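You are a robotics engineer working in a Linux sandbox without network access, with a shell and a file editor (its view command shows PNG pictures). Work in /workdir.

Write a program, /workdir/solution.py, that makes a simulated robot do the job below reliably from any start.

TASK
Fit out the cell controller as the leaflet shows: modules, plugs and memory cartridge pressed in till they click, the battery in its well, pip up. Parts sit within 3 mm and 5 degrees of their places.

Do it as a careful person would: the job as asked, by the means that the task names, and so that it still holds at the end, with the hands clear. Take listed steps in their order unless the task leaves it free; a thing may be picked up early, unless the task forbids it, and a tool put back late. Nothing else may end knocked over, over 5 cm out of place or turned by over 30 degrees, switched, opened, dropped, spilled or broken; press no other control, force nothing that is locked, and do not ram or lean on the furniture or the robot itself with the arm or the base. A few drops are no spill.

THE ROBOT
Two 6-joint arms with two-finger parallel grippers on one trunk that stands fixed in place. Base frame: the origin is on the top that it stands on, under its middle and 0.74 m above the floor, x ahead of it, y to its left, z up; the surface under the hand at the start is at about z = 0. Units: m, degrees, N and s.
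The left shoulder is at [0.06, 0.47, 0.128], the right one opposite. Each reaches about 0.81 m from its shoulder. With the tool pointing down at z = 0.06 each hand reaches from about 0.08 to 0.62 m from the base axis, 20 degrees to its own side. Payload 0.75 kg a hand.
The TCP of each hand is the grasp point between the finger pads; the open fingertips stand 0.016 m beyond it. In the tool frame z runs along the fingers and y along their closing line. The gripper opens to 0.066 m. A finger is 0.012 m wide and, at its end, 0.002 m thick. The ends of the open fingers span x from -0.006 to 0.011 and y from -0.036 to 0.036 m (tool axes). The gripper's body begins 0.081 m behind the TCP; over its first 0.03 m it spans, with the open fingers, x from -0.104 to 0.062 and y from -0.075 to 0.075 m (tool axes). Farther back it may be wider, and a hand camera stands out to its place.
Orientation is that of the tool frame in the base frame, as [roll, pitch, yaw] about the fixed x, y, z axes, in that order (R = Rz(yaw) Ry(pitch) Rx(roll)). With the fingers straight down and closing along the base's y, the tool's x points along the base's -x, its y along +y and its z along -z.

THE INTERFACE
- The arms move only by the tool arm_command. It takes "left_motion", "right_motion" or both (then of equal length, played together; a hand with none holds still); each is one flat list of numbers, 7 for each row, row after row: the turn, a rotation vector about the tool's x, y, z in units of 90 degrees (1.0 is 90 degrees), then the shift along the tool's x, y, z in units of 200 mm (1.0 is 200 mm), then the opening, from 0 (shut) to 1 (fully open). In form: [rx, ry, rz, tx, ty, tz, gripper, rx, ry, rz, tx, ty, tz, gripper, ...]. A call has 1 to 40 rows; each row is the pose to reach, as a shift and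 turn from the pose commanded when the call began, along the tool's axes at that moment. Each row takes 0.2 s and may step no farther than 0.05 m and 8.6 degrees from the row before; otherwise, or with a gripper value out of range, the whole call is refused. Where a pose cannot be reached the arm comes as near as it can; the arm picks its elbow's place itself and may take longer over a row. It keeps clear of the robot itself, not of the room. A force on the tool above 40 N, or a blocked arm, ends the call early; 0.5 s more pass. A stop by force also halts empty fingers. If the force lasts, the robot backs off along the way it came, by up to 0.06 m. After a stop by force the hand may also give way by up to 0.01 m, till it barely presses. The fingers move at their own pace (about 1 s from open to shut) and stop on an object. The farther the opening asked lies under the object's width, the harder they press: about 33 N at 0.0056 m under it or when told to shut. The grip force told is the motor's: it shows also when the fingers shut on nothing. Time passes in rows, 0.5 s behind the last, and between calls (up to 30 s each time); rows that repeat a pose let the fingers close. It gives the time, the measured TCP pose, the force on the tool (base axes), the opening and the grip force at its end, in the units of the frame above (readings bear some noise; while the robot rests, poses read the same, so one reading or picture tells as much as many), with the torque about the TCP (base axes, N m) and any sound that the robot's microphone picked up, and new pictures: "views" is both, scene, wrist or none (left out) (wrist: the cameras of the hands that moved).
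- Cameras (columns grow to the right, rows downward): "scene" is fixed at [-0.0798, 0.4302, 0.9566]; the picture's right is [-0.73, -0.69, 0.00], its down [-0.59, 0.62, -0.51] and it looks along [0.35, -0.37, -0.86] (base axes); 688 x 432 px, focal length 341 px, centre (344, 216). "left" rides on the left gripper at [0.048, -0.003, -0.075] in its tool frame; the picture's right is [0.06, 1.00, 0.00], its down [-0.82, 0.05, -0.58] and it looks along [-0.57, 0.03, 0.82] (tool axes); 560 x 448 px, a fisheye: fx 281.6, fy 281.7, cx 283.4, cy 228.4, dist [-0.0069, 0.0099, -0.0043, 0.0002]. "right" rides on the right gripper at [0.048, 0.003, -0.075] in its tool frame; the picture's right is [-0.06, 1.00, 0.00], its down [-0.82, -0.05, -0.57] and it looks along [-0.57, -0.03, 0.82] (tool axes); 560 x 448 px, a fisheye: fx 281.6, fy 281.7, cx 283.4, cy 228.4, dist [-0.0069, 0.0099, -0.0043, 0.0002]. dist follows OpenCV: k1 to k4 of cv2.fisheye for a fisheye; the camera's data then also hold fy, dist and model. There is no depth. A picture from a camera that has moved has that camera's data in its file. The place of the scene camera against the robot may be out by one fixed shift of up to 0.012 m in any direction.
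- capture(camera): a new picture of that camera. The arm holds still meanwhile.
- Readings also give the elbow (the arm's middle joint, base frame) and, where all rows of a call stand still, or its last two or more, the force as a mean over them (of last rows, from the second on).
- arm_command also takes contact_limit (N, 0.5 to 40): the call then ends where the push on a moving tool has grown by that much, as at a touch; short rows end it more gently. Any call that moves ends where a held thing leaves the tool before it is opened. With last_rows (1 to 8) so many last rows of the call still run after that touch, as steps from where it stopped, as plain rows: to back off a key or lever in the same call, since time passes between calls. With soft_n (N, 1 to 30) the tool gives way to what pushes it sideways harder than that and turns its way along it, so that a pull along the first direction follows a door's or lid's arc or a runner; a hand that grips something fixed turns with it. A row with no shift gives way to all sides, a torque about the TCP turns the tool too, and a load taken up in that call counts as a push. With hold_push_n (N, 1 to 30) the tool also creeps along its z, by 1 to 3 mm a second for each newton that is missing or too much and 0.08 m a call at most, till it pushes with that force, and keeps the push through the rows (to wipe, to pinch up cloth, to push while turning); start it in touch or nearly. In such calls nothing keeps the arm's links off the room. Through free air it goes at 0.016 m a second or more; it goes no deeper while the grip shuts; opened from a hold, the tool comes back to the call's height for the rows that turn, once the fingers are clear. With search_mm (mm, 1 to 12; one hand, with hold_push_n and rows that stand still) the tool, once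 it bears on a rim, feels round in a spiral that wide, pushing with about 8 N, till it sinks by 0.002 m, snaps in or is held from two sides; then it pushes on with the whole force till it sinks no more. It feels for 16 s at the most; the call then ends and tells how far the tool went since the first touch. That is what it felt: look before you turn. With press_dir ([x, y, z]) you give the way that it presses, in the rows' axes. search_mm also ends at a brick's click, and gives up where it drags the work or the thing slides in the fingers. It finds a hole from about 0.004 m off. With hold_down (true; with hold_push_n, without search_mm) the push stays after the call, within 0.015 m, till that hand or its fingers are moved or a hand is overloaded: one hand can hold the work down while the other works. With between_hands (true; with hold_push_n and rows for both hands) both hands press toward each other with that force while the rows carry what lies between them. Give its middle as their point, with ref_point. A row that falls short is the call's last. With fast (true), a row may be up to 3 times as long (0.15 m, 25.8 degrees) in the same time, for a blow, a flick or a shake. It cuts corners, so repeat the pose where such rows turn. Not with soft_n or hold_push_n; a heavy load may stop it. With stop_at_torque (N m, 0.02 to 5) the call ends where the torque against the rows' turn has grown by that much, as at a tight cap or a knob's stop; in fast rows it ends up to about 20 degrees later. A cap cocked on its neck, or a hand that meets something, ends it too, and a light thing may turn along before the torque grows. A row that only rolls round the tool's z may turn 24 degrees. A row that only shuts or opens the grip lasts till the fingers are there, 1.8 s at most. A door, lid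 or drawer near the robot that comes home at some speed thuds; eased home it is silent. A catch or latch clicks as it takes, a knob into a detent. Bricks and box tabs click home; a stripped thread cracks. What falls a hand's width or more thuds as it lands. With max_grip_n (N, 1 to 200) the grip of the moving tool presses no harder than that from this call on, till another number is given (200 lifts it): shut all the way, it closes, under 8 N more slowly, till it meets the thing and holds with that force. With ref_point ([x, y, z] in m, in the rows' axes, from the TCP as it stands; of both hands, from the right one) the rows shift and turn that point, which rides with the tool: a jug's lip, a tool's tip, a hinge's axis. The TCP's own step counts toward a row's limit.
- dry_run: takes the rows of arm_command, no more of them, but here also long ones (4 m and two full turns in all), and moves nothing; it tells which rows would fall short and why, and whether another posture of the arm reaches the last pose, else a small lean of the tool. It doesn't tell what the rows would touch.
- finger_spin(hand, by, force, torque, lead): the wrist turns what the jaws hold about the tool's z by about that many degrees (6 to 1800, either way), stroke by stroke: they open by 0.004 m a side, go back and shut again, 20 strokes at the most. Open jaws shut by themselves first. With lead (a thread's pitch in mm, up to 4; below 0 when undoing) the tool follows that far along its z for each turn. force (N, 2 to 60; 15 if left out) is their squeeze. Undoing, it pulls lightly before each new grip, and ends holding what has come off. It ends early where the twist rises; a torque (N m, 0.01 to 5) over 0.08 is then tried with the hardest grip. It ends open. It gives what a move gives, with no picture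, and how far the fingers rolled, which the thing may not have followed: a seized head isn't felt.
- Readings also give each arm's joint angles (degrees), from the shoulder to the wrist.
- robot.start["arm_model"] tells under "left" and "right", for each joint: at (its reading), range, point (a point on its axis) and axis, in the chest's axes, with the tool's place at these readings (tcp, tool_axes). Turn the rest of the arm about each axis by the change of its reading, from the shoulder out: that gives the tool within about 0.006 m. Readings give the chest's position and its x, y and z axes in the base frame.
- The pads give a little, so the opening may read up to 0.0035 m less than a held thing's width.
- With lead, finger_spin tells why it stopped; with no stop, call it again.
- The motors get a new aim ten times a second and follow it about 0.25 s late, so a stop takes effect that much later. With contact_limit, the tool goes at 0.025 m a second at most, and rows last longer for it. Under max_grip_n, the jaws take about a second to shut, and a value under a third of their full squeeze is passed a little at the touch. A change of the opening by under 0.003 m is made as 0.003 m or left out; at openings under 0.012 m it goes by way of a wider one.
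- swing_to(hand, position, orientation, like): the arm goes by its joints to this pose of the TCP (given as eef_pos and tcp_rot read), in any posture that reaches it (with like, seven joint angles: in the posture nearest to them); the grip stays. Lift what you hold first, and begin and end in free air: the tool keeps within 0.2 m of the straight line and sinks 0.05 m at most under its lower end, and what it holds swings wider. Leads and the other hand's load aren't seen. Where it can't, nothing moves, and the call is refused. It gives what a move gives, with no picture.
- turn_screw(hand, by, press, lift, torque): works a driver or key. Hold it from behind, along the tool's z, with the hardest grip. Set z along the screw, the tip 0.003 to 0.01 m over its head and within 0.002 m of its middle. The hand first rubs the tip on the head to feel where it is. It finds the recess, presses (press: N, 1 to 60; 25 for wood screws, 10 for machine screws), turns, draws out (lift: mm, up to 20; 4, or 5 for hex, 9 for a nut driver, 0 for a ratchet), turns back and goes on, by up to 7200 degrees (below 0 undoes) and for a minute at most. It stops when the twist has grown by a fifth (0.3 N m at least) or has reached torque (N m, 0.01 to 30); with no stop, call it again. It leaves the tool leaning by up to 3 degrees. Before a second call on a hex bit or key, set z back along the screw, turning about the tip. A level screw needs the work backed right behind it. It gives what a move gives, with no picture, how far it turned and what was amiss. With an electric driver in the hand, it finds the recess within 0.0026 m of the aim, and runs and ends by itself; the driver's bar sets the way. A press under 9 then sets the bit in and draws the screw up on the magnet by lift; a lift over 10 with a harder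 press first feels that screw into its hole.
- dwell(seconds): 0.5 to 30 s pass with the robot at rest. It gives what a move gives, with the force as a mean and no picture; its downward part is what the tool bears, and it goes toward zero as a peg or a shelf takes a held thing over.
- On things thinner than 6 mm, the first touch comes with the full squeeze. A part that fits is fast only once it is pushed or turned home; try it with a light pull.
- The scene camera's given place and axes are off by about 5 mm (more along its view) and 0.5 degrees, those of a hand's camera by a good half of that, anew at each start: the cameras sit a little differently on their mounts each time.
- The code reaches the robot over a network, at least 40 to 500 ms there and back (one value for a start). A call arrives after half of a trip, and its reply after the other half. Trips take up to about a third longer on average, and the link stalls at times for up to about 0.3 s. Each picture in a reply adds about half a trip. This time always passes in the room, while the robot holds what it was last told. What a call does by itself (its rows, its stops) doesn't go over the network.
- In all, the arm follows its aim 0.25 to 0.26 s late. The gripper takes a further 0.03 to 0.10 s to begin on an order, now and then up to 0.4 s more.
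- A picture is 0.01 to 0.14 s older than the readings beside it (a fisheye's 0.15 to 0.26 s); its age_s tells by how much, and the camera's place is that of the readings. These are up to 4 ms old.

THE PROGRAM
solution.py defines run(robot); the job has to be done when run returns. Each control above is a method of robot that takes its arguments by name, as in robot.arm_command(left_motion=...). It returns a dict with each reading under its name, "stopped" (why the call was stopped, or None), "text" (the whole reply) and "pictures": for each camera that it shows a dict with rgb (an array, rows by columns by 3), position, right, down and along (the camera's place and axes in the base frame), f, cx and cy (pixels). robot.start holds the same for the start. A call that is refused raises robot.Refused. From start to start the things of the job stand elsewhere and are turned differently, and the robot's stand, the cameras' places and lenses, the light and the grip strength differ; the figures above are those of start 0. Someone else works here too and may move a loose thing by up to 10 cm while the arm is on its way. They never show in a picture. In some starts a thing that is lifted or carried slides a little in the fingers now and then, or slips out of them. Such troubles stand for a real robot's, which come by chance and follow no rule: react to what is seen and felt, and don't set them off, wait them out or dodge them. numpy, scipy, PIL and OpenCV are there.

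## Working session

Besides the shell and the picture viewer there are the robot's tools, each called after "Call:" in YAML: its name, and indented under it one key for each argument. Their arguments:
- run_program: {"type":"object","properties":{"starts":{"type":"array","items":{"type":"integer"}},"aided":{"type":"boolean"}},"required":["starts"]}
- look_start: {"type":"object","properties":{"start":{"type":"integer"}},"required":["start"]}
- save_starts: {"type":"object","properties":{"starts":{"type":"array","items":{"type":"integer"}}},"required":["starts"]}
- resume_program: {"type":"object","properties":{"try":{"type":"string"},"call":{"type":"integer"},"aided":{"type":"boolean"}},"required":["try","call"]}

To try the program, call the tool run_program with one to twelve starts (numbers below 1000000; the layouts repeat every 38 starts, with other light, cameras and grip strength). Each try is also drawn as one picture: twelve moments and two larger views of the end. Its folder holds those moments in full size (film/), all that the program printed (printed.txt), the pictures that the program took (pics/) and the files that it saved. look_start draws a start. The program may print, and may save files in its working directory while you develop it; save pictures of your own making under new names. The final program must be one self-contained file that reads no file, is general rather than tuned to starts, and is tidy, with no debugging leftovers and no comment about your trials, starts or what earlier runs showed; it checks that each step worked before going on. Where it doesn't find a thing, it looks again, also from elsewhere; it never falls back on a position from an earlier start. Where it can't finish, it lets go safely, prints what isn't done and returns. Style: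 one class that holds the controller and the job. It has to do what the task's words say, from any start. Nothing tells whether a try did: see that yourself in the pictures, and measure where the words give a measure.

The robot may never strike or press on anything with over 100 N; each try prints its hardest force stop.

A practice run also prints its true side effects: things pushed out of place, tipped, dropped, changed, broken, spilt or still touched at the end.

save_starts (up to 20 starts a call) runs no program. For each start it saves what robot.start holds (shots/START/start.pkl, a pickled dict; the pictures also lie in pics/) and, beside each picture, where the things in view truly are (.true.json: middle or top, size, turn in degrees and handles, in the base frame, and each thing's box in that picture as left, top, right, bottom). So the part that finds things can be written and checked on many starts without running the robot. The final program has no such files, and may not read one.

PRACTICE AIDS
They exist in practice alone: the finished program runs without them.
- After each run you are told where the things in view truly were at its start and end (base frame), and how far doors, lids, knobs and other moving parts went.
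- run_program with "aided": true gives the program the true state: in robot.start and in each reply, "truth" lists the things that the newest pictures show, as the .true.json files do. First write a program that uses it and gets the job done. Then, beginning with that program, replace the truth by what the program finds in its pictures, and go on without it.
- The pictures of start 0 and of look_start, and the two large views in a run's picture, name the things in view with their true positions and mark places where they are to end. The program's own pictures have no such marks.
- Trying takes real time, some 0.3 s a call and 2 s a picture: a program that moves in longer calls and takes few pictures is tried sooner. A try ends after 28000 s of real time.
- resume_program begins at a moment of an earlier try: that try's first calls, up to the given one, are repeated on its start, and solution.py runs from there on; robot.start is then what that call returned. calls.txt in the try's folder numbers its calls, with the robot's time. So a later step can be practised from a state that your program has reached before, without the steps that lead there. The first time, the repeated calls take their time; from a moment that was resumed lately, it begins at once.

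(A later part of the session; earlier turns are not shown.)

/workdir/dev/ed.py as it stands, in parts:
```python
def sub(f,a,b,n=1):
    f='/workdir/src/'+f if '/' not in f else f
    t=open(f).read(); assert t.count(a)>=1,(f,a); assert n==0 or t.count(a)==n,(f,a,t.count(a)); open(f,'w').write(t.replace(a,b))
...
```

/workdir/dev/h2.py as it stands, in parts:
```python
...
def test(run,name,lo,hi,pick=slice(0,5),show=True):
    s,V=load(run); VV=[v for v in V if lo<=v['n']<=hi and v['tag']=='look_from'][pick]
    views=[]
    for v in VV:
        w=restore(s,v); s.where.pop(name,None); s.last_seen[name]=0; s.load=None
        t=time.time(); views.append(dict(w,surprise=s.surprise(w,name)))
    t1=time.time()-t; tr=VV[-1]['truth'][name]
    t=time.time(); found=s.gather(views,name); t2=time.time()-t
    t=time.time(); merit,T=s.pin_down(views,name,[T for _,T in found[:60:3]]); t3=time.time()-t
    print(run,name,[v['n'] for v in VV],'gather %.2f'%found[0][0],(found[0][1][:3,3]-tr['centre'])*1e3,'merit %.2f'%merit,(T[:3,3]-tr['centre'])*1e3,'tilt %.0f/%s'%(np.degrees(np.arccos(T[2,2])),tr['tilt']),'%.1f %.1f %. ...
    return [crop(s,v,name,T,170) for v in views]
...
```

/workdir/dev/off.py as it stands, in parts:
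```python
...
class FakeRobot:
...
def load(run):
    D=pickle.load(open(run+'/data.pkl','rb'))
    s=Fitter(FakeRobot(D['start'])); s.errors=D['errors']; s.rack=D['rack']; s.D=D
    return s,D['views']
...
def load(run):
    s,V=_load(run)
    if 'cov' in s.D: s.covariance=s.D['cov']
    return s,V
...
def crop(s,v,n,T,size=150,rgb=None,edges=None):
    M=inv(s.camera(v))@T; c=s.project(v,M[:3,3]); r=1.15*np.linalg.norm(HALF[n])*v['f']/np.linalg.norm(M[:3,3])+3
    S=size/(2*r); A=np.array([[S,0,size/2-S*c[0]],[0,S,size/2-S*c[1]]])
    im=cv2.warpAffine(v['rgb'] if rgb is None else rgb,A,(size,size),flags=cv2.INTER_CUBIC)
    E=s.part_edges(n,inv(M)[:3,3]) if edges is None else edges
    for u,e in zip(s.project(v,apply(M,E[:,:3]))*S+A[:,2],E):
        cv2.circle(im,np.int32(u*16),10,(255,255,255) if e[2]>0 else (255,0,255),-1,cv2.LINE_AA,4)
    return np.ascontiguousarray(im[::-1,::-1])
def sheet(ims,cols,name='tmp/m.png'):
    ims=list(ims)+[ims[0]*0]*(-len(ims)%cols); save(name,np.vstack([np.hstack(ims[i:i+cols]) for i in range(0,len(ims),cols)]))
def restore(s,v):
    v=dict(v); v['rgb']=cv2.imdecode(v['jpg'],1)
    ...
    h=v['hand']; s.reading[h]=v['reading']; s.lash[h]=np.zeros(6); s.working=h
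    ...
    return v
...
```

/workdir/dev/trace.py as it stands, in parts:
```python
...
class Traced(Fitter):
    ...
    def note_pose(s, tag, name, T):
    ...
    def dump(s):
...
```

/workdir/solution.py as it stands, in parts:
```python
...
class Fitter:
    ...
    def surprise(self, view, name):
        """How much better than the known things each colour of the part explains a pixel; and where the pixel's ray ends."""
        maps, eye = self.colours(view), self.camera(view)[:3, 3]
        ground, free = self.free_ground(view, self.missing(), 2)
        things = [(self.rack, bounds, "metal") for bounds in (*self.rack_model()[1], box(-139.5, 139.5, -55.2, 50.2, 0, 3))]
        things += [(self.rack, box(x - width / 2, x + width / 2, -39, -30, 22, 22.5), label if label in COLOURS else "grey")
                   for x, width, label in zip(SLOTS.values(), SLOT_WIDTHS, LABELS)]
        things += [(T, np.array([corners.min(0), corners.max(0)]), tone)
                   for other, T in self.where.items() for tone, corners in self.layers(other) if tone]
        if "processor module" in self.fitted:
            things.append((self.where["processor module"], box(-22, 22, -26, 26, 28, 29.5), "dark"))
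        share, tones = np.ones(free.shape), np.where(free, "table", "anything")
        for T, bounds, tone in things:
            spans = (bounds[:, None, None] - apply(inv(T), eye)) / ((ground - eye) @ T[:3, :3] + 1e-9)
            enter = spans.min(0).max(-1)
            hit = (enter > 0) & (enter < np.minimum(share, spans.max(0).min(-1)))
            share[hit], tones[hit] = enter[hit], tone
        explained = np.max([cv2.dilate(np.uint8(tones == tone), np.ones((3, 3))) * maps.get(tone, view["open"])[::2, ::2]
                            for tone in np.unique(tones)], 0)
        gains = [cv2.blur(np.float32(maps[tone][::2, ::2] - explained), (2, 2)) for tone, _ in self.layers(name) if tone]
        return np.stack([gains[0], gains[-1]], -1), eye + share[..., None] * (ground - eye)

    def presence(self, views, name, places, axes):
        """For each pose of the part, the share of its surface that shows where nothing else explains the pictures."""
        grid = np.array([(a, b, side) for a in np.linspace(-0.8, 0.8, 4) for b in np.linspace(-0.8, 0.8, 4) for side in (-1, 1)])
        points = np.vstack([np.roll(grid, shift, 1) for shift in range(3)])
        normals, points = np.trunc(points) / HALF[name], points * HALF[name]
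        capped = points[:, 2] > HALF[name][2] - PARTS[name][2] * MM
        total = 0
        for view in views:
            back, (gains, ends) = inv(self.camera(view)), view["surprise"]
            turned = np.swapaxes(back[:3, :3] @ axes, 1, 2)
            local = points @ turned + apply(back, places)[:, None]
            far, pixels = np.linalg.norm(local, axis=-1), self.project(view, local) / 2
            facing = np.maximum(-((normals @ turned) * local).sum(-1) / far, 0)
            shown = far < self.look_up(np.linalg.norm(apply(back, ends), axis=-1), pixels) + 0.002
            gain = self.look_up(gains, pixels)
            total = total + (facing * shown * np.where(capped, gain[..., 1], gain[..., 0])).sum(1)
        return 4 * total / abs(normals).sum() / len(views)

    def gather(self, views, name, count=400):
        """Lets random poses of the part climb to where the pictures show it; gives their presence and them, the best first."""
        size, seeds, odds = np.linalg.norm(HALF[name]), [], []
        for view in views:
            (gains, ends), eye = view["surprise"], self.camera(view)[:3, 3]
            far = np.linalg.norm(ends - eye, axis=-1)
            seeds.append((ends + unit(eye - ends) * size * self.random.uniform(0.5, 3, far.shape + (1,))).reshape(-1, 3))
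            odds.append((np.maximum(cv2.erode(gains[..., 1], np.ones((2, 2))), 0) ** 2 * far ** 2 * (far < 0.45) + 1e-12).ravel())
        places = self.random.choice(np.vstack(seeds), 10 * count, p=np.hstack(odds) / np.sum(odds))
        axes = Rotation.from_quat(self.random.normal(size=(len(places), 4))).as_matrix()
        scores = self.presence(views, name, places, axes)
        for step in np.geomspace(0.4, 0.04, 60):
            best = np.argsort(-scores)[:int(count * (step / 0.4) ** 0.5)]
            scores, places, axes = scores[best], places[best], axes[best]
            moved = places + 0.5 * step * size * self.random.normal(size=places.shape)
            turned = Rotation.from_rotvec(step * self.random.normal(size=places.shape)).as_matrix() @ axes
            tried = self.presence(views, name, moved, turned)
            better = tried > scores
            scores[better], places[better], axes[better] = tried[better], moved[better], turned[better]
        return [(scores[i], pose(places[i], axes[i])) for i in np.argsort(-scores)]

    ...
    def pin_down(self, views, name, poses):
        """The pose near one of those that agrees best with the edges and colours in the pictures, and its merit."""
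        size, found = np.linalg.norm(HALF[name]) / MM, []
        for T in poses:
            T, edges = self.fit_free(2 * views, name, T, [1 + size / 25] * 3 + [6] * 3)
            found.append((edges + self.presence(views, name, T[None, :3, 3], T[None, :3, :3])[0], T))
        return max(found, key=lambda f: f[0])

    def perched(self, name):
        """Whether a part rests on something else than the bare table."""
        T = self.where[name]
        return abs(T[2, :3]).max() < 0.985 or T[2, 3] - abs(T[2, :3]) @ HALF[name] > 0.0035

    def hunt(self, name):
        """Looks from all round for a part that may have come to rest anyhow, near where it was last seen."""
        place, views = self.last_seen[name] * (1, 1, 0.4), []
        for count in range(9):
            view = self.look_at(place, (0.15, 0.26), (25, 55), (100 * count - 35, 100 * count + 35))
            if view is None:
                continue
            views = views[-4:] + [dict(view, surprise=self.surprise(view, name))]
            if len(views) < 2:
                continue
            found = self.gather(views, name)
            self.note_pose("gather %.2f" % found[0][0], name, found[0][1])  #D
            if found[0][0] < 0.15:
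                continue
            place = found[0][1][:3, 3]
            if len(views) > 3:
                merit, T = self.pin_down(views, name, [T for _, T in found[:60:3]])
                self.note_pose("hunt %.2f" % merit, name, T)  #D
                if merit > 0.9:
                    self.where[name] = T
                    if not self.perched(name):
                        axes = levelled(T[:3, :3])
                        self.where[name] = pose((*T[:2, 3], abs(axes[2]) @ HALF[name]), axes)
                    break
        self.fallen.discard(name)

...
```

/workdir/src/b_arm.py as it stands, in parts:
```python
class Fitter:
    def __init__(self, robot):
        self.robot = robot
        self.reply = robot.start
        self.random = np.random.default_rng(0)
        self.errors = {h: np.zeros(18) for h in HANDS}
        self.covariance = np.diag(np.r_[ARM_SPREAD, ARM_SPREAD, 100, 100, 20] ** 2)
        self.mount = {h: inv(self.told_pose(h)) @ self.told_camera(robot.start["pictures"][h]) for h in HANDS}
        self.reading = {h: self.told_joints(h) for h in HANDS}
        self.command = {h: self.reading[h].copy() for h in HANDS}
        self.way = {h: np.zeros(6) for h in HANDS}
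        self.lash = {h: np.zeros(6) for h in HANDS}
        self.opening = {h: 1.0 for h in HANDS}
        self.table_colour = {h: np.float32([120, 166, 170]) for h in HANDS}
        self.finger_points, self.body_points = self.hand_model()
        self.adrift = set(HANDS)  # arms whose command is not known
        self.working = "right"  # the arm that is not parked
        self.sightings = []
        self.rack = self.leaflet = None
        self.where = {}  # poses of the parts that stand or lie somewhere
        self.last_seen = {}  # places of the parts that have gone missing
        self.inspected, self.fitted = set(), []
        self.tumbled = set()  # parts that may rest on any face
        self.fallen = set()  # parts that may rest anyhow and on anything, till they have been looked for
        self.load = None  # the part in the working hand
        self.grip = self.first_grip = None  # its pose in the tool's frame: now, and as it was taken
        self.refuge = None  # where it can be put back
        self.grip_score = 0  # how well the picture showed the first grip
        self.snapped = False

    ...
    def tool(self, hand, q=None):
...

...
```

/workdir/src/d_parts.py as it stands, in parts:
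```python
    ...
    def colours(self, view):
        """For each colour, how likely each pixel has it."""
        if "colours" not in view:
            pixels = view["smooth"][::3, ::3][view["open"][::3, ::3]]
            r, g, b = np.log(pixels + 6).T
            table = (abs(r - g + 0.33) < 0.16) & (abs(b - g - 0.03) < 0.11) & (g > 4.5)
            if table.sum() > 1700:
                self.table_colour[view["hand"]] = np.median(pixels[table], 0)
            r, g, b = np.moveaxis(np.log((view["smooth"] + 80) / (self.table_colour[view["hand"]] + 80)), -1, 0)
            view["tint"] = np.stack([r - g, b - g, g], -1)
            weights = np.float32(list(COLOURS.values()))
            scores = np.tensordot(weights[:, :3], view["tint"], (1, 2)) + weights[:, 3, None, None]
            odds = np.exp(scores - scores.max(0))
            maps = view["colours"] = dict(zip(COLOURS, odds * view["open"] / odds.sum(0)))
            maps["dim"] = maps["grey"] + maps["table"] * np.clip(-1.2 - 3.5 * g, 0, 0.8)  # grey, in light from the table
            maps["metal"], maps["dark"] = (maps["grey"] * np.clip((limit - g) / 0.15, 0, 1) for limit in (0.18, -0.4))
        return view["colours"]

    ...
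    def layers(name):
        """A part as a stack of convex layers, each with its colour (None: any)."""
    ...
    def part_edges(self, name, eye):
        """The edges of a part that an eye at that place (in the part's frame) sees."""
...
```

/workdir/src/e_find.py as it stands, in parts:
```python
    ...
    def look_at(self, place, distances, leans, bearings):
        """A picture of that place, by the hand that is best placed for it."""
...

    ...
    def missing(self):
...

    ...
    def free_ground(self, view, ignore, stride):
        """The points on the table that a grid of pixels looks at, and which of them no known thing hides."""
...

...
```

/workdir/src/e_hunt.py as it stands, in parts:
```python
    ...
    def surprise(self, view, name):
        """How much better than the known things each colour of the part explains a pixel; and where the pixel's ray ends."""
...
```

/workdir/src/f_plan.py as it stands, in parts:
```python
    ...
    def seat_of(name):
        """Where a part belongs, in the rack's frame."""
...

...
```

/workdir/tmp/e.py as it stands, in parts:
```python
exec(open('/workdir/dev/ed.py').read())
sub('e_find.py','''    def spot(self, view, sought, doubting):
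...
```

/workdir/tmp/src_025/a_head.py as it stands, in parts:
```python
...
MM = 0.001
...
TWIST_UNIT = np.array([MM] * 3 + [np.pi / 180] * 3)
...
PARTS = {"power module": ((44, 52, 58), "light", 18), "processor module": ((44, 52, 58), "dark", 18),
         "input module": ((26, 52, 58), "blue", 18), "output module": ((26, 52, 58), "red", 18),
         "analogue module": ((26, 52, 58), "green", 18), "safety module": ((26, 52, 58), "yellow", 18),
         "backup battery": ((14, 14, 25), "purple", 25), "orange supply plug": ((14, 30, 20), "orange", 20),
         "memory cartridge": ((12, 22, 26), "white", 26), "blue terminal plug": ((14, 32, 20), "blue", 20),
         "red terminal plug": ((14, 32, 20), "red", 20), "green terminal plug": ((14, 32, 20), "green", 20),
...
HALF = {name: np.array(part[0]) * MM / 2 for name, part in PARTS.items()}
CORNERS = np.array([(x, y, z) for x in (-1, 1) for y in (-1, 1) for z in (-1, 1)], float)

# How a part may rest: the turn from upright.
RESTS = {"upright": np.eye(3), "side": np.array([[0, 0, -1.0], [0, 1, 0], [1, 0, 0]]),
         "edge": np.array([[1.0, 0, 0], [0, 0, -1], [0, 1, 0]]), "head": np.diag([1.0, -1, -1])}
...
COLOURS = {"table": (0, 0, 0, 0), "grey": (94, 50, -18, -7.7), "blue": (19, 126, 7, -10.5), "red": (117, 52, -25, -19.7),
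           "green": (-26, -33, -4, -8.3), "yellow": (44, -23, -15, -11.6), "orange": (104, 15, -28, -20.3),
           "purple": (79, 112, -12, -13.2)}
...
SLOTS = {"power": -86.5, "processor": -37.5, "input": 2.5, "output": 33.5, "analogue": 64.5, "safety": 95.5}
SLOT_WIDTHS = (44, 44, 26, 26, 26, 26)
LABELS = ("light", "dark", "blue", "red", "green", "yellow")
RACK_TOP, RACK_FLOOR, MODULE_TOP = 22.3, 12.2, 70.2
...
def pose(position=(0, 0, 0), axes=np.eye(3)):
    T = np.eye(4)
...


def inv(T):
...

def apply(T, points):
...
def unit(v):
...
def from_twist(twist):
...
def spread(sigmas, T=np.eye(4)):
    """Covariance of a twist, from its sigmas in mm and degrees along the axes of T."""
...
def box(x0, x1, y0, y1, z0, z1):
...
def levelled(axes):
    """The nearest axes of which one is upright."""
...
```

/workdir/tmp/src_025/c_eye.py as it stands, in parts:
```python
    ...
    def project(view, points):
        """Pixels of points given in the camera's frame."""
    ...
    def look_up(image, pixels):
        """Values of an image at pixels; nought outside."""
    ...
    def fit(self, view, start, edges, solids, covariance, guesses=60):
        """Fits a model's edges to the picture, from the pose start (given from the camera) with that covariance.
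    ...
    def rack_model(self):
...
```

```bash
cd /workdir && for d in runs/026*; do echo == $d; grep -h "DROP\| hunt \|FAILED\|TROUBLE\|DONE\|Error" $d/log.txt | grep -v "dropped$" | sed 's/ module//; s/ terminal plug/P/; s/err //' | cut -c1-75 | awk '{k=$2 $3 $4; if ($2=="hunt") k=$2 $4; if (k!=p) print; p=k}' | head -32; done
```

```text
== runs/026_start180
88 DONE power [1.2 1.9 0.2] tilt 0/0 t=198
122 DONE processor [1.5 1.9 0.2] tilt 0/0 t=269
171 DONE input [1.7 1.9 0.2] tilt 0/0 t=369
219 DONE output [1.9 1.9 0.2] tilt 0/1 t=473
264 DONE analogue [2.1 1.9 0.2] tilt 0/1 t=568
283 DROP safety high [-0.    -0.095  0.125]
297 hunt 0.87 safety [  3.6 -10.  -18.1] tilt 39/3 
337 DONE safety [2.3 1.9 0.2] tilt 0/1 t=753
347 DROP backup battery high [-0.007  0.022  0.121]
362 hunt 1.33 backup battery [ 0.8 -0.9  0.4] tilt 96/85 
424 DONE backup battery [1.8 1.1 0. ] tilt 0/0 t=967
456 DROP orange supply plug way [-0.027  0.111  0.136]
470 hunt 0.45 orange supply plug [-0.6  3.8 -4.4] tilt 91/90 
518 DONE orange supply plug [1.2 1.9 0.2] tilt 0/1 t=1174
551 DROP memory cartridge low [-0.007  0.049  0.102]
566 hunt 1.03 memory cartridge [-0.   1.6 -0.8] tilt 84/13 
575 TROUBLE memory cartridge something is in the way
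611 DONE memory cartridge [1.7 1.4 0.2] tilt 0/1 t=1399
650 DONE blueP [1.6 1.9 0.2] tilt 0/1 t=1484
696 DONE redP [1.8 1.9 0.2] tilt 0/1 t=1578
736 DONE greenP [2.  1.9 0.2] tilt 0/1 t=1657
757 DROP yellowP way [-0.037 -0.126  0.136]
771 hunt 0.84 yellowP [  -2.8 -165.6 -108.3]? tilt 179/7 
824 DONE yellowP [2.2 1.9 0.2] tilt 0/1 t=1859
== runs/026_start181
65 TROUBLE power something has been moved
101 DONE power [-2.2  0.4  0.2] tilt 0/0 t=222
120 DROP processor high [-0.002  0.039  0.124]
135 hunt 1.42 processor [-2.1  1.  -1.7] tilt 90/90 
166 TROUBLE processor it has slid in the fingers
245 DONE processor [-2.4  0.4  0.2] tilt 0/0 t=552
264 DROP input high [0.001 0.    0.123]
279 hunt 1.09 input [ 1.2 31.7  8.5] tilt 91/7 
288 TROUBLE input something is in the way
309 TROUBLE input it cannot be made out
319 hunt 0.98 input [-1.5 -0.7 -1.1] tilt 12/12 
363 TROUBLE input it faces the other way
389 DONE input [-2.5  1.4  0.2] tilt 0/1 t=864
409 DROP output high [-0.005 -0.028  0.125]
425 hunt 1.22 output [-3.   1.  -0.5] tilt 4/4 
436 TROUBLE output something is in the way
458 TROUBLE output it cannot be made out
469 hunt 1.61 output [-3.3  0.5 -1.4] tilt 0/0 
519 TROUBLE output something is in the way
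554 DONE output [-2.6  0.4  0.2] tilt 0/0 t=1250
597 DONE analogue [-2.7  0.4  0.2] tilt 0/0 t=1340
606 TROUBLE safety stopped in row 1 (right hand): the held thing left the t
620 hunt 1.83 safety [-3.3 -0.6 -0.5] tilt 90/90 
643 DROP safety way [-0.035 -0.095  0.138]
657 hunt 1.70 safety [-3.2  0.8 -0.9] tilt 90/90 
665 TROUBLE safety stopped in row 6 (right hand): the held thing left the t
676 hunt 1.81 safety [-3.   1.  -0.2] tilt 90/90 
727 TROUBLE safety it faces the other way
748 DONE safety [-2.8  1.4  0.2] tilt 0/1 t=1703
758 TROUBLE backup battery the grip has missed
799 DROP backup battery high [-0.005  0.027  0.123]
906 TROUBLE backup battery not found: backup battery
== runs/026_start182
70 TROUBLE power stopped in row 24 (left hand): the held thing left the too
81 hunt 1.53 power [ 1.3 -0.1 -1.3] tilt 90/90 
101 DROP power high [0.002 0.088 0.126]
115 hunt 1.61 power [-0.2  0.1 -0.9] tilt 90/90 
151 DONE power [-0.1 -1.2  0.2] tilt 0/0 t=348
156 TROUBLE processor something has been moved
166 TROUBLE processor it has slid in the fingers
204 DROP processor high [-0.002  0.036  0.125]
219 hunt 1.12 processor [157.3   7.5 -48.6] tilt 87/0 
297 TROUBLE processor not found: processor module
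377 FAILED processor not found: processor module
== runs/026_start183
76 DROP power high [-0.002  0.083  0.124]
91 hunt 1.43 power [ 6.8 -1.2 -1.7] tilt 90/90 
128 DONE power [ 6.8 -1.6  0.2] tilt 0/0 t=333
171 DONE processor [ 6.2 -0.6  0.2] tilt 0/0 t=433
205 DONE input [ 5.7 -0.6  0.2] tilt 0/1 t=508
233 DROP output low [-0.    -0.033  0.072]
247 hunt 1.20 output [ 5.3 -0.1 -0.9] tilt 7/8 
254 TROUBLE output stopped in row 5 (right hand): the held thing left the t
267 hunt 1.84 output [ 4.3 -1.7 -1.4] tilt 90/90 
278 TROUBLE output the grip has missed
317 TROUBLE output it faces the other way
340 DONE output [ 5.3 -0.6  0.2] tilt 0/0 t=873
359 DROP analogue way [-0.009 -0.043  0.132]
375 hunt 1.31 analogue [ 5.8 -0.3 -0.6] tilt 0/0 
394 TROUBLE analogue stopped in row 6 (right hand): the held thing left the
405 hunt 1.18 analogue [ 6.3  1.3 -1. ] tilt 89/90 
415 TROUBLE analogue the grip has missed
499 FAILED analogue the grip has missed
== runs/026_start184
68 TROUBLE power stopped in row 7 (left hand): the held thing left the tool
79 hunt 1.54 power [-2.5  1.5 -2.1] tilt 91/90 
94 TROUBLE power it faces the other way
104 DROP power low [-0.002  0.084  0.072]
119 hunt 0.91 power [165.1 167.5 -30.8] tilt 89/4 
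168 TROUBLE power the grip has missed
269 TROUBLE power not found: power module
269 FAILED power not found: power module
== runs/026_start185
76 TROUBLE power it has slid in the fingers
109 DONE power [-4.8  2.1  0.2] tilt 0/1 t=268
155 DONE processor [-4.   2.1  0.2] tilt 0/0 t=365
175 TROUBLE input it has slid in the fingers
194 DROP input low [-0.001 -0.005  0.073]
209 hunt 1.08 input [-2.9  0.5 -0.8] tilt 1/1 
251 DONE input [-3.4  1.1  0.2] tilt 0/0 t=590
273 DROP output low [-0.001 -0.031  0.074]
287 hunt 1.23 output [-2.7  1.9 -0.1] tilt 4/4 
302 TROUBLE output it faces the other way
346 DONE output [-2.9  2.1  0.2] tilt 0/0 t=815
379 DONE analogue [-2.4  2.1  0.2] tilt 0/0 t=879
408 TROUBLE safety stopped in row 7 (right hand): the held thing left the t
419 hunt 1.23 safety [ 0.9  2.6 -0.7] tilt 90/90 
435 TROUBLE safety it faces the other way
456 DONE safety [-2.   2.1  0.2] tilt 0/0 t=1052
471 DROP backup battery low [-0.007  0.023  0.103]
486 hunt 1.36 backup battery [-4.1  0.3  1.1] tilt 65/116 
492 TROUBLE backup battery stopped in row 3 (right hand): the held thing le
503 hunt 1.44 backup battery [-4.   1.4  1.3] tilt 51/126 
509 TROUBLE backup battery stopped in row 3 (right hand): the held thing le
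522 hunt 1.36 backup battery [-4.2 -0.3 -0.9] tilt 71/107 
529 TROUBLE backup battery no grip is free
673 FAILED backup battery not found: backup battery
707 DROP orange supply plug low [-0.01   0.086  0.1  ]
721 hunt 1.28 orange supply plug [-3.8  2.3 -1.7] tilt 173/6 
759 DONE orange supply plug [-4.8  1.9  0.2] tilt 0/0 t=1853
779 DROP memory cartridge high [-0.012  0.048  0.122]
794 hunt 0.76 memory cartridge [ 145.3 -191.8   -2.1] tilt 121/90 
874 TROUBLE memory cartridge it has slid in the fingers
1183 FAILED memory cartridge not found: backup battery
1260 TROUBLE blueP not found: backup battery
```

```bash
cd /workdir && export OMP_NUM_THREADS=1 OPENBLAS_NUM_THREADS=1 && cat > dev/h3.py <<'EOF'
# collects hunt episodes into small pickles
exec(open('/workdir/dev/off.py').read())
import os,re
os.makedirs('tmp/ep',exist_ok=True)
for run in sorted(glob.glob('runs/%s*'%sys.argv[1])):
    s,V=load(run); eps=[]; prev=None
    errs=[np.array(list(map(float,re.search(r'\[(.*?)\]',l).group(1).split()))) for l in open(run+'/log.txt') if ' DONE ' in l]
    off=np.median(errs,0)*1e-3 if errs else np.zeros(3)
    for i,v in enumerate(V):
        if v['fallen'] and v['tag']=='look_from':
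            name=sorted(v['fallen'])[0]
            if prev!=name:
                held=[w for w in V[:i] if w['load']==name]
                eps.append(dict(name=name,views=[],run=run,off=off,held=held[-1] if held else None))
            eps[-1]['views'].append(v); prev=name
        else: prev=None
    D=dict(s.D); D['views']=[]; D['log']=[]
    for e in eps:
        e['D']=D; e['truth']=e['views'][-1]['truth'][e['name']]
        f='tmp/ep/%s_%04d.pkl'%(run.split('start')[1],e['views'][0]['n']); pickle.dump(e,open(f,'wb'))
        t=e['truth']; loc=apply(inv(e['views'][0]['rack']),np.array(t['centre'])+off)*1e3
        print(f[7:-4],e['name'][:9],len(e['views']),loc.round(),'seat',(s.seat_of(e['name'])[:3,3]*1e3).round(),t['yaw'],t['tilt'])
EOF
python3 dev/h3.py 026
```

```text
180_0291 safety mo 6 [97.  1. 49.] seat [96.  0. 41.] -90.0 3
180_0355 backup ba 4 [-32.  -5.  77.] seat [-27.  -7.  75.] 136.0 85
180_0464 orange su 6 [-239.  -34.    7.] seat [-87.  -8.  72.] 63.0 90
180_0559 memory ca 4 [-46.  -6.  81.] seat [-47.  -7.  75.] -90.0 13
180_0765 yellow te 5 [123. -40. 118.] seat [96. -6. 72.] -90.0 7
181_0128 processor 4 [-39.  83.  26.] seat [-38.   0.  41.] -86.0 90
181_0272 input mod 4 [ 1. -3. 49.] seat [ 2.  0. 41.] -90.0 7
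181_0311 input mod 4 [ 8. -3. 48.] seat [ 2.  0. 41.] -90.0 12
181_0417 output mo 4 [35. -7. 50.] seat [34.  0. 41.] -89.0 4
181_0460 output mo 4 [ -25. -115.   87.] seat [34.  0. 41.] 158.0 0
181_0612 safety mo 4 [ 70. 133.  13.] seat [96.  0. 41.] -170.0 90
181_0651 safety mo 4 [198. -48.  13.] seat [96.  0. 41.] -148.0 90
181_0670 safety mo 4 [186. -47.  13.] seat [96.  0. 41.] -115.0 90
181_0807 backup ba 9 [-23.  10.  19.] seat [-27.  -7.  75.] -91.0 90
182_0075 power mod 4 [-163. -102.   22.] seat [-87.   0.  41.] -128.0 90
182_0109 power mod 4 [-252.  -70.   22.] seat [-87.   0.  41.] 162.0 90
182_0212 processor 4 [-31.  -9.  51.] seat [-38.   0.  41.] -88.0 0
183_0084 power mod 4 [-92.  80.  26.] seat [-87.   0.  41.] -22.0 90
183_0241 output mo 4 [33.  1. 49.] seat [34.  0. 41.] -90.0 8
183_0259 output mo 4 [ 88. 123.  13.] seat [34.  0. 41.] 36.0 90
183_0367 analogue  4 [44. -7. 99.] seat [64.  0. 41.] -108.0 0
183_0399 analogue  4 [   8. -158.   13.] seat [64.  0. 41.] 168.0 90
184_0073 power mod 4 [-182.  -29.   22.] seat [-87.   0.  41.] -21.0 90
184_0112 power mod 4 [-86.   1.  49.] seat [-87.   0.  41.] -91.0 4
185_0202 input mod 4 [ 1.  0. 49.] seat [ 2.  0. 41.] -89.0 1
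185_0281 output mo 4 [32. -2. 49.] seat [34.  0. 41.] -90.0 4
185_0413 safety mo 4 [222.  -4.  13.] seat [96.  0. 41.] -126.0 90
185_0479 backup ba 4 [-44.  -7.  76.] seat [-27.  -7.  75.] 9.0 116
185_0497 backup ba 4 [-44.  -8.  76.] seat [-27.  -7.  75.] 15.0 126
185_0514 backup ba 4 [-44.  -5.  77.] seat [-27.  -7.  75.] 28.0 107
185_0715 orange su 4 [-87.  -8.  80.] seat [-87.  -8.  72.] -90.0 6
185_0787 memory ca 9 [-173. -103.    6.] seat [-47.  -7.  75.] 40.0 90
```

```bash
cd /workdir && export OMP_NUM_THREADS=1 OPENBLAS_NUM_THREADS=1 && cat > dev/h4.py <<'EOF'
exec(open('/workdir/dev/off.py').read())
def episode(key,count=5):
    e=pickle.load(open('tmp/ep/%s.pkl'%key,'rb')); D=e['D']
    s=Fitter(FakeRobot(D['start'])); s.covariance=D['cov']; name=e['name']; views=[]
    for v in e['views'][:count]:
        w=restore(s,v); s.fallen=set(v['fallen']); s.last_seen=dict(v['last_seen'])
        views.append(dict(w,surprise=s.surprise(w,name)))
    s.fell={name:e['held'] and s.tool(e['held']['hand'],e['held']['reading']+s.errors[e['held']['hand']][:6])@e['held']['grip']}
    return s,e,name,views,np.array(e['truth']['centre'])+e['off']
if __name__=='__main__':
    ims=[]
    for key in sys.argv[1:]:
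        s,e,name,views,c=episode(key); print(key,s.missing())
        a=[v['rgb'][::2,::2] for v in views[:4]]
        b=[np.clip(128+127*v['surprise'][0][...,1:]*np.ones(3),0,255) for v in views[:4]]
        ims+=a+b
    sheet(ims,4)
EOF
python3 dev/h4.py 182_0212 184_0112; python3 - <<'EOF'
import pickle,glob
for r in sorted(glob.glob('/workdir/runs/025*')):
    D=pickle.load(open(r+'/data.pkl','rb')); print([int(t['yaw']) for n,t in sorted(D['TR'].items()) if 'plug' in n or 'cartr' in n],end=' ')
EOF
```

```text
182_0212 ['processor module', 'input module', 'output module', 'analogue module', 'safety module', 'backup battery', 'orange supply plug', 'memory cartridge', 'blue terminal plug', 'red terminal plug', 'green terminal plug', 'yellow terminal plug']
184_0112 ['power module', 'processor module', 'input module', 'output module', 'analogue module', 'safety module', 'backup battery', 'orange supply plug', 'memory cartridge', 'blue terminal plug', 'red terminal plug', 'green terminal plug', 'yellow terminal plug']
[-89, -89, -89, -90, -89, -89] [-90, -90, -90, -90, -90, -90] [-90, -90, -91, -90, -90, -90] [-90, -90, -90, -90, -90, -90] [-90, -89, -90, -90, -90, -90] [-90, -90, -90, -90, -90, -90] [-90, -90, -90, -90, -90, -90] [-90, -90, -89, -90, -90, -90] [-90, -90, -90, -90, -90, -90] [-90, -90, -90, -90, -90, -90] [-90, -89, -90, -90, -89, -90] [-90, -90, -90, -90, -90, -90] 
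```

View /workdir/tmp/m.png

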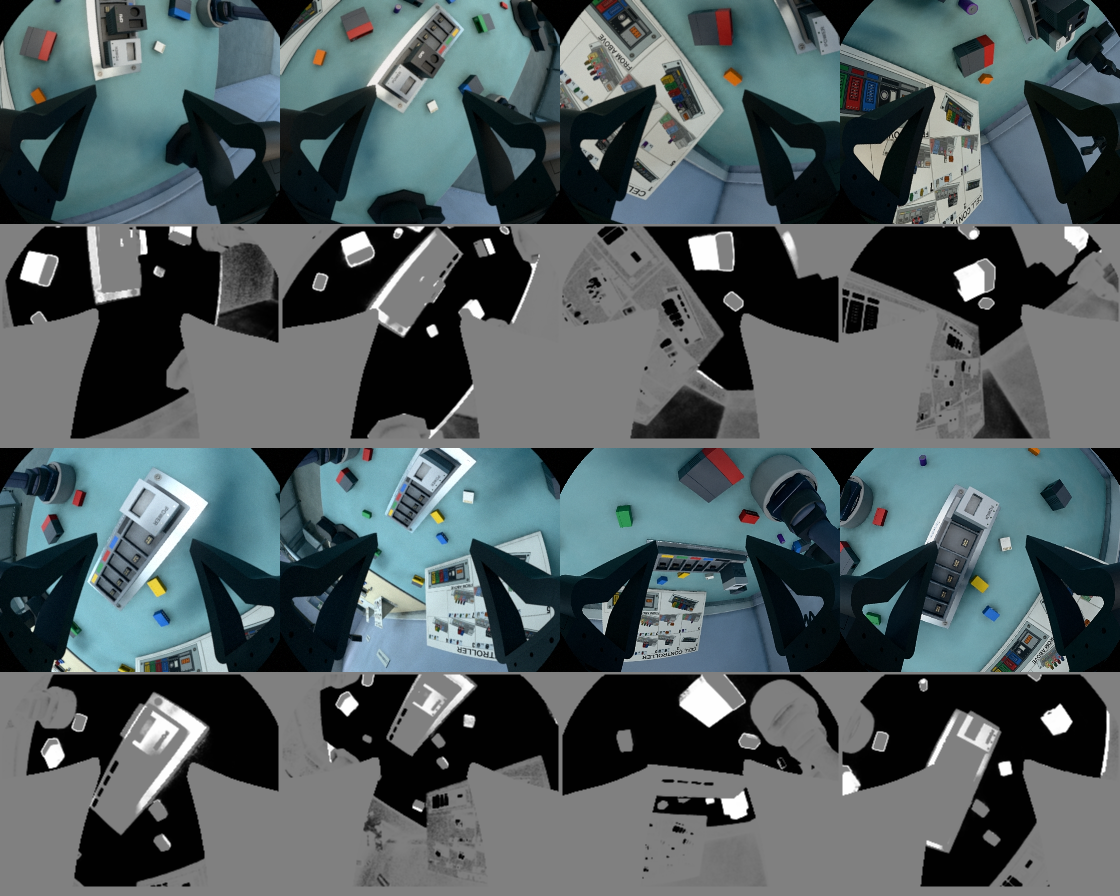

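```bash
cd /workdir && export OMP_NUM_THREADS=1 OPENBLAS_NUM_THREADS=1 && cat > src/e_hunt.py <<'EOF'

    # ---------------------------------------------------------------- a part that has fallen

    def scenery(self):
        """The things that are known to stand on the table, as boxes: pose, bounds and colour."""
        things = [(self.rack, bounds, "rack") for bounds in self.rack_model()[1]]
        things += [(self.rack, box(-139.5, 139.5, -55.2, 50.2, 0, 3), "plate"), (self.rack, box(-115, 115, -30, 30, 0, RACK_FLOOR), "rack")]
        things += [(self.rack, box(x - width / 2, x + width / 2, -39, -30, 22, 22.5), label if label in COLOURS else "grey")
                   for x, width, label in zip(SLOTS.values(), SLOT_WIDTHS, LABELS)]
        things += [(T, np.array([corners.min(0), corners.max(0)]), tone)
                   for name, T in self.where.items() for tone, corners in self.layers(name) if tone]
        if "processor module" in self.fitted:
            things.append((self.where["processor module"], box(-22, 22, -26, 26, 28, 29.5), "dark"))
        return things

    def relief(self):
        """A map, by the millimetre, of the heights below which a fallen part cannot lie, and above which nothing bears it."""
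        heights = np.zeros((1600, 1200), np.float32)
        shapes = [apply(T, bounds.mean(0) + CORNERS * (bounds[1] - bounds[0]) / 2) for T, bounds, _ in self.scenery()]
        for corners in sorted(shapes, key=lambda c: c[:, 2].max()):
            cv2.fillConvexPoly(heights, cv2.convexHull(np.int32(corners[:, :2] / MM + MAP_ORIGIN)), corners[:, 2].max())
        sockets = 0.01 * (heights > 0.06)
        return np.stack([cv2.erode(heights, np.ones((7, 7))) - sockets - 0.002, cv2.dilate(heights, np.ones((11, 11))) + 0.004], -1)

    def surprise(self, view, name):
        """How much better than the known things each colour of the part explains a pixel; and where the pixel's ray ends."""
        maps, eye = self.colours(view), self.camera(view)[:3, 3]
        ground, free = self.free_ground(view, self.missing(), 2)
        share, tones = np.ones(free.shape), np.where(free, "table", "anything")
        for T, bounds, tone in self.scenery():
            spans = (bounds[:, None, None] - apply(inv(T), eye)) / ((ground - eye) @ T[:3, :3] + 1e-9)
            enter = spans.min(0).max(-1)
            hit = (enter > 0) & (enter < np.minimum(share, spans.max(0).min(-1)))
            share[hit], tones[hit] = enter[hit], tone
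        explained = np.max([cv2.dilate(np.uint8(tones == tone), np.ones((3, 3))) * maps.get(tone, view["open"])[::2, ::2]
                            for tone in np.unique(tones)], 0)
        gains = [cv2.blur(np.float32(maps[tone][::2, ::2] - explained), (3, 3)) for tone, _ in self.layers(name) if tone]
        return np.stack([gains[0], gains[-1], share * np.linalg.norm(ground - eye, axis=-1)], -1), unit(ground - eye)

    def presence(self, views, name, places, axes):
        """For each pose of the part, the share of its surface that shows where nothing else explains the pictures."""
        normals, points = np.trunc(SURFACE) / HALF[name], SURFACE * HALF[name]
        capped = points[:, 2] > HALF[name][2] - PARTS[name][2] * MM
        total = 0
        for view in views:
            back = inv(self.camera(view))
            turned = np.swapaxes(back[:3, :3] @ axes, 1, 2)
            local = points @ turned + apply(back, places)[:, None]
            far = np.linalg.norm(local, axis=-1)
            facing = np.maximum(-((normals @ turned) * local).sum(-1) / far, 0)
            body, cap, behind = np.moveaxis(self.look_up(view["surprise"][0], self.project(view, local) / 2), -1, 0)
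            total = total + (facing * (far < behind + 0.002) * np.where(capped, cap, body)).sum(1)
        return 4 * total / abs(normals).sum() / len(views)

    def supported(self, relief, name, places, axes):
        """The places, raised or lowered so that the part neither floats nor reaches into anything."""
        points = np.vstack([SURFACE, CORNERS]) * HALF[name] @ np.swapaxes(axes, 1, 2)
        limits = (self.look_up(relief, (points + places[:, None])[..., :2] / MM + MAP_ORIGIN) - points[..., 2:]).max(1)
        return np.c_[places[:, :2], np.clip(places[:, 2], *limits.T)]

    def gather(self, views, name, relief, count=400):
        """Lets random poses of the part climb to where the pictures show it; gives their presence and them, the best first."""
        size, seeds, odds = np.linalg.norm(HALF[name]), [], []
        for view in views:
            maps, rays = view["surprise"]
            far = maps[..., 2] - size * self.random.uniform(0.5, 3, maps.shape[:2])
            seeds.append(self.camera(view)[:3, 3] + (far[..., None] * rays).reshape(-1, 3))
            near = np.exp(-np.linalg.norm((seeds[-1] - self.last_seen[name])[:, :2], axis=1) / 0.08)
            odds.append((np.maximum(maps[..., 1], 0) ** 4 * far ** 2 * (far < 0.45)).ravel() * near + 1e-20)
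        places = self.random.choice(np.vstack(seeds), 10 * count, p=np.hstack(odds) / np.sum(odds))
        axes = Rotation.from_quat(self.random.normal(size=(len(places), 4))).as_matrix()
        places = self.supported(relief, name, places, axes)
        scores = self.presence(views, name, places, axes)
        for step in np.geomspace(0.4, 0.04, 70):
            best = np.argsort(-scores)[:int(count * (step / 0.4) ** 0.5)]
            scores, places, axes = scores[best], places[best], axes[best]
            turned = Rotation.from_rotvec(step * self.random.normal(size=places.shape)).as_matrix() @ axes
            moved = self.supported(relief, name, places + 0.5 * step * size * self.random.normal(size=places.shape), turned)
            tried = self.presence(views, name, moved, turned)
            better = tried > scores
            scores[better], places[better], axes[better] = tried[better], moved[better], turned[better]
        return [(scores[i], pose(places[i], axes[i])) for i in np.argsort(-scores)]

    def fit_free(self, views, name, T, sigmas):
        """Refines a part's pose by its edges in one picture after the other; gives the pose and each share of edges met."""
        covariance, scores = spread(sigmas), []
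        hiding = [(self.rack, self.rack_model()[1])] + [(place, np.array([(-HALF[other], HALF[other])]))
                                                        for other, place in self.where.items()
                                                        if other != name and np.linalg.norm((place - T)[:3, 3]) < 0.12]
        for view in views:
            camera, solids = self.camera(view), [(inv(T) @ place, boxes) for place, boxes in hiding]
            seen, information, score = self.fit(view, inv(camera) @ T, lambda eye: self.part_edges(name, eye), solids, covariance, 20)
            T, scores = camera @ seen, scores + [score]
            covariance = np.linalg.inv(np.linalg.inv(covariance) + information / 3) + spread([0.6, 0.6, 0.6, 0.5, 0.5, 0.5])
        return T, np.array(scores)

    def pin_down(self, views, name, relief, poses):
        """The pose near one of those that agrees best with the edges and colours in the pictures, and its merit."""
        size, found = np.linalg.norm(HALF[name]) / MM, []
        for T in poses:
            T, edges = self.fit_free(2 * views, name, T, [1 + size / 25] * 3 + [6] * 3)
            places, axes, edges = T[None, :3, 3], T[None, :3, :3], edges[len(views):]
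            afloat = np.linalg.norm(self.supported(relief, name, places, axes) - places)
            found.append(((edges.sum() + 0.3) / (np.count_nonzero(edges) + 1) + self.presence(views, name, places, axes)[0] - afloat / 0.02, T))
            self.parts = [*getattr(self, "parts", []), (edges, self.presence(views, name, places, axes)[0], afloat, T)]  #D
        return max(found, key=lambda f: f[0])

    def locate(self, views, name, relief, found):
        """The best pose of a fallen part and its merit, from the poses found, from its seat, and from turns of the best."""
        poses = [T for _, T in found[:12] + found[12::8]]
        poses += [self.rack @ pose(np.r_[self.random.normal(size=2) * 0.002 * i, 0.008]) @ self.seat_of(name) for i in range(4)]
        merit, T = self.pin_down(views, name, relief, poses)
        poses = [T @ pose(axes=axes) for axes in Rotation.create_group("O").as_matrix() if axes[np.argmax(abs(axes[:, 0])), 0] > 0]
        poses += [pose(T[:3, 3], levelled(T[:3, :3]))] + [T @ from_twist(self.random.normal(size=6) * TWIST_UNIT * (2, 2, 2, 9, 9, 9)) for _ in range(8)]
        return max((merit, T), self.pin_down(views, name, relief, poses), key=lambda f: f[0])

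    def perched(self, name):
        """Whether a part rests on something else than the bare table."""
        T = self.where[name]
        return abs(T[2, :3]).max() < 0.985 or T[2, 3] - abs(T[2, :3]) @ HALF[name] > 0.0035

    def hunt(self, name):
        """Looks from all round for a part that may have come to rest anyhow, near where it was last seen."""
        place, views, relief = self.last_seen[name] * (1, 1, 0.4), [], self.relief()
        for count in range(9):
            view = self.look_at(place, (0.15, 0.26), (25, 55), (100 * count - 35, 100 * count + 35))
            if view is None:
                continue
            views = views[-4:] + [dict(view, surprise=self.surprise(view, name))]
            if len(views) < 2:
                continue
            found = self.gather(views, name, relief)
            self.note_pose("gather %.2f" % found[0][0], name, found[0][1])  #D
            if found[0][0] < 0.15:
                continue
            place = found[0][1][:3, 3]
            if len(views) > 3:
                merit, T = self.locate(views, name, relief, found)
                self.note_pose("hunt %.2f" % merit, name, T)  #D
                if merit > 0.9:
                    self.where[name] = T
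                    if not self.perched(name):
                        axes = levelled(T[:3, :3])
                        self.where[name] = pose((*T[:2, 3], abs(axes[2]) @ HALF[name]), axes)
                    break
        self.fallen.discard(name)
EOF
python3 - <<'EOF'
exec(open('/workdir/dev/ed.py').read())
sub('d_parts.py','''            maps["metal"], maps["dark"] = (maps["grey"] * np.clip((limit - g) / 0.15, 0, 1) for limit in (0.18, -0.4))
''','''            for tone, darker in (("rack", 0.15 - g), ("dark", -0.4 - g), ("plate", g + 0.6)):
                maps[tone] = maps["grey"] * np.clip(darker / 0.15, 0, 1)
''')
sub('a_head.py','''
# How a part may rest''','''SURFACE = np.array([np.roll((a, b, side), axis) for a in (-0.8, -0.27, 0.27, 0.8) for b in (-0.8, -0.27, 0.27, 0.8)
                    for side in (-1, 1) for axis in range(3)])
MAP_ORIGIN = (200, 800)  # where the base frame's origin lies on a map of the table

# How a part may rest''')
EOF
cat > dev/h5.py <<'EOF'
exec(open('/workdir/dev/h4.py').read().split("if __name__")[0].replace("s.fallen=set(v['fallen'])","s.where=dict({k:T for k,T in (e['held']['where'] if e['held'] else {}).items() if k!=name},**s.where); s.fallen=set(v['fallen'])"))
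from multiprocessing import Pool
def one(key):
    s,e,name,views,c=episode(key); t=time.time(); R=s.relief()
    found=s.gather(views,name,R); merit,T=s.locate(views,name,R,found)
    P=[p for p in s.parts if p[3] is T][0]; bad=[p for p in s.parts if np.linalg.norm(p[3][:3,3]-T[:3,3])>.004 or abs(np.diag(p[3][:3,:3].T@T[:3,:3])).min()<.96]
    m=lambda p:(p[0].sum()+.3)/(np.count_nonzero(p[0])+1)+p[1]-p[2]/.02
    err=np.linalg.norm(T[:3,3]-c)*1e3; tl=np.degrees(np.arccos(np.clip(T[2,2],-1,1)))
    txt='%s %-9s d%3.0f g%.2f/%3.0f m%.2f (e%.2f p%.2f) 2nd %.2f err %4.1f tilt %3.0f/%3d %s %.0fs'%(key,name[:9],np.linalg.norm((s.last_seen[name]-c)[:2])*1e3,found[0][0],np.linalg.norm(found[0][1][:3,3]-c)*1e3,merit,merit-P[1],P[1],max(map(m,bad),default=0),err,tl,e['truth']['tilt'],'XX' if err>4 or min(abs(tl-e['truth']['tilt']),abs(180-tl-e['truth']['tilt']))>8 else '  ',time.time()-t)
    return txt,[crop(s,v,name,T,130) for v in views[:4]]
if __name__=='__main__':
    keys=[f[7:-4] for a in sys.argv[1:] for f in sorted(glob.glob('tmp/ep/%s*'%a))]; ims=[]
    for txt,im in Pool(2).imap(one,keys):
        print(txt,flush=True)
        if 'XX' in txt or len(keys)<7: ims+=im+[im[0]*0]*(4-len(im))
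    if ims: sheet(ims,8)
EOF
time python3 dev/h5.py 18
```

```text
180_0291 safety mo d  4 g0.40/  7 m1.08 (e0.69 p0.39) 2nd 0.84 err  1.2 tilt   2/  3    6s
180_0355 backup ba d 13 g0.62/  4 m1.24 (e0.67 p0.57) 2nd 1.23 err  2.9 tilt  96/ 85    5s
180_0464 orange su d128 g0.39/  2 m1.04 (e0.65 p0.38) 2nd 0.76 err  3.3 tilt  91/ 90    4s
180_0559 memory ca d  2 g0.60/  6 m1.27 (e0.77 p0.50) 2nd 1.12 err  2.6 tilt  13/ 13    4s
180_0765 yellow te d  3 g0.50/199 m1.20 (e0.71 p0.49) 2nd 1.00 err 199.9 tilt   1/  7 XX 4s
181_0128 processor d 87 g0.61/  3 m1.31 (e0.75 p0.56) 2nd 1.04 err  2.0 tilt  90/ 90    5s
181_0272 input mod d  4 g0.34/ 38 m1.01 (e0.69 p0.32) 2nd 0.77 err  2.1 tilt   7/  7    4s
181_0311 input mod d138 g0.29/  7 m0.90 (e0.63 p0.26) 2nd 0.81 err  2.0 tilt  12/ 12    4s
181_0417 output mo d  6 g0.40/  3 m1.12 (e0.73 p0.39) 2nd 0.84 err  0.9 tilt   4/  4    4s
181_0460 output mo d  2 g0.56/ 60 m1.02 (e0.49 p0.52) 2nd 0.94 err 64.0 tilt 179/  0 XX 5s
181_0612 safety mo d 10 g1.01/  1 m1.73 (e0.76 p0.97) 2nd 1.23 err  1.5 tilt  90/ 90    4s
181_0651 safety mo d104 g0.83/  3 m1.57 (e0.76 p0.81) 2nd 0.92 err  1.3 tilt  90/ 90    4s
181_0670 safety mo d 17 g0.92/  2 m1.69 (e0.77 p0.92) 2nd 1.20 err  0.9 tilt  90/ 90    4s
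181_0807 backup ba d 16 g-0.03/ 58 m0.37 (e0.45 p-0.08) 2nd 0.36 err 58.1 tilt  60/ 90 XX 6s
182_0075 power mod d 79 g0.71/  1 m1.41 (e0.72 p0.70) 2nd 1.01 err  2.3 tilt  90/ 90    5s
182_0109 power mod d179 g0.76/  2 m1.49 (e0.75 p0.74) 2nd 0.98 err  1.7 tilt  90/ 90    5s
182_0212 processor d  8 g0.11/  5 m0.70 (e0.62 p0.09) 2nd 0.53 err  1.5 tilt   0/  0    4s
183_0084 power mod d 84 g0.67/  3 m1.34 (e0.70 p0.64) 2nd 1.05 err  2.2 tilt  90/ 90    5s
183_0241 output mo d  1 g0.41/  2 m1.10 (e0.69 p0.40) 2nd 0.79 err  1.4 tilt   7/  8    4s
183_0259 output mo d127 g0.97/  2 m1.73 (e0.77 p0.97) 2nd 0.92 err  2.5 tilt  90/ 90    4s
183_0367 analogue  d  2 g0.51/  2 m1.21 (e0.71 p0.50) 2nd 0.86 err  0.9 tilt   0/  0    5s
183_0399 analogue  d130 g0.55/  9 m0.88 (e0.38 p0.50) 2nd 0.86 err 12.5 tilt  93/ 90 XX 4s
184_0073 power mod d 50 g0.71/  2 m1.42 (e0.72 p0.69) 2nd 0.78 err  3.5 tilt  91/ 90    5s
184_0112 power mod d  3 g0.29/  8 m0.91 (e0.66 p0.25) 2nd 0.75 err  3.5 tilt   5/  4    5s
185_0202 input mod d  5 g0.37/  2 m0.99 (e0.65 p0.34) 2nd 0.77 err  1.5 tilt   1/  1    5s
185_0281 output mo d  2 g0.39/  3 m1.12 (e0.75 p0.37) 2nd 0.86 err  0.8 tilt   4/  4    5s
185_0413 safety mo d127 g0.59/  4 m1.30 (e0.73 p0.58) 2nd 1.05 err  4.4 tilt  90/ 90 XX 4s
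185_0479 backup ba d 21 g0.67/  5 m1.27 (e0.64 p0.62) 2nd 1.27 err  1.3 tilt 116/116    5s
185_0497 backup ba d  4 g0.66/  2 m1.31 (e0.68 p0.63) 2nd 1.31 err  0.9 tilt 129/126    5s
185_0514 backup ba d  4 g0.70/  6 m1.24 (e0.60 p0.64) 2nd 1.24 err  2.6 tilt 105/107    6s
185_0715 orange su d  5 g0.70/  3 m1.26 (e0.65 p0.61) 2nd 1.09 err  2.0 tilt 173/  6    5s
185_0787 memory ca d155 g0.17/197 m0.60 (e0.48 p0.13) 2nd 0.55 err 195.8 tilt 103/ 90 XX 5s
real	2m47.815s
user	5m17.749s
sys	0m4.377s
```

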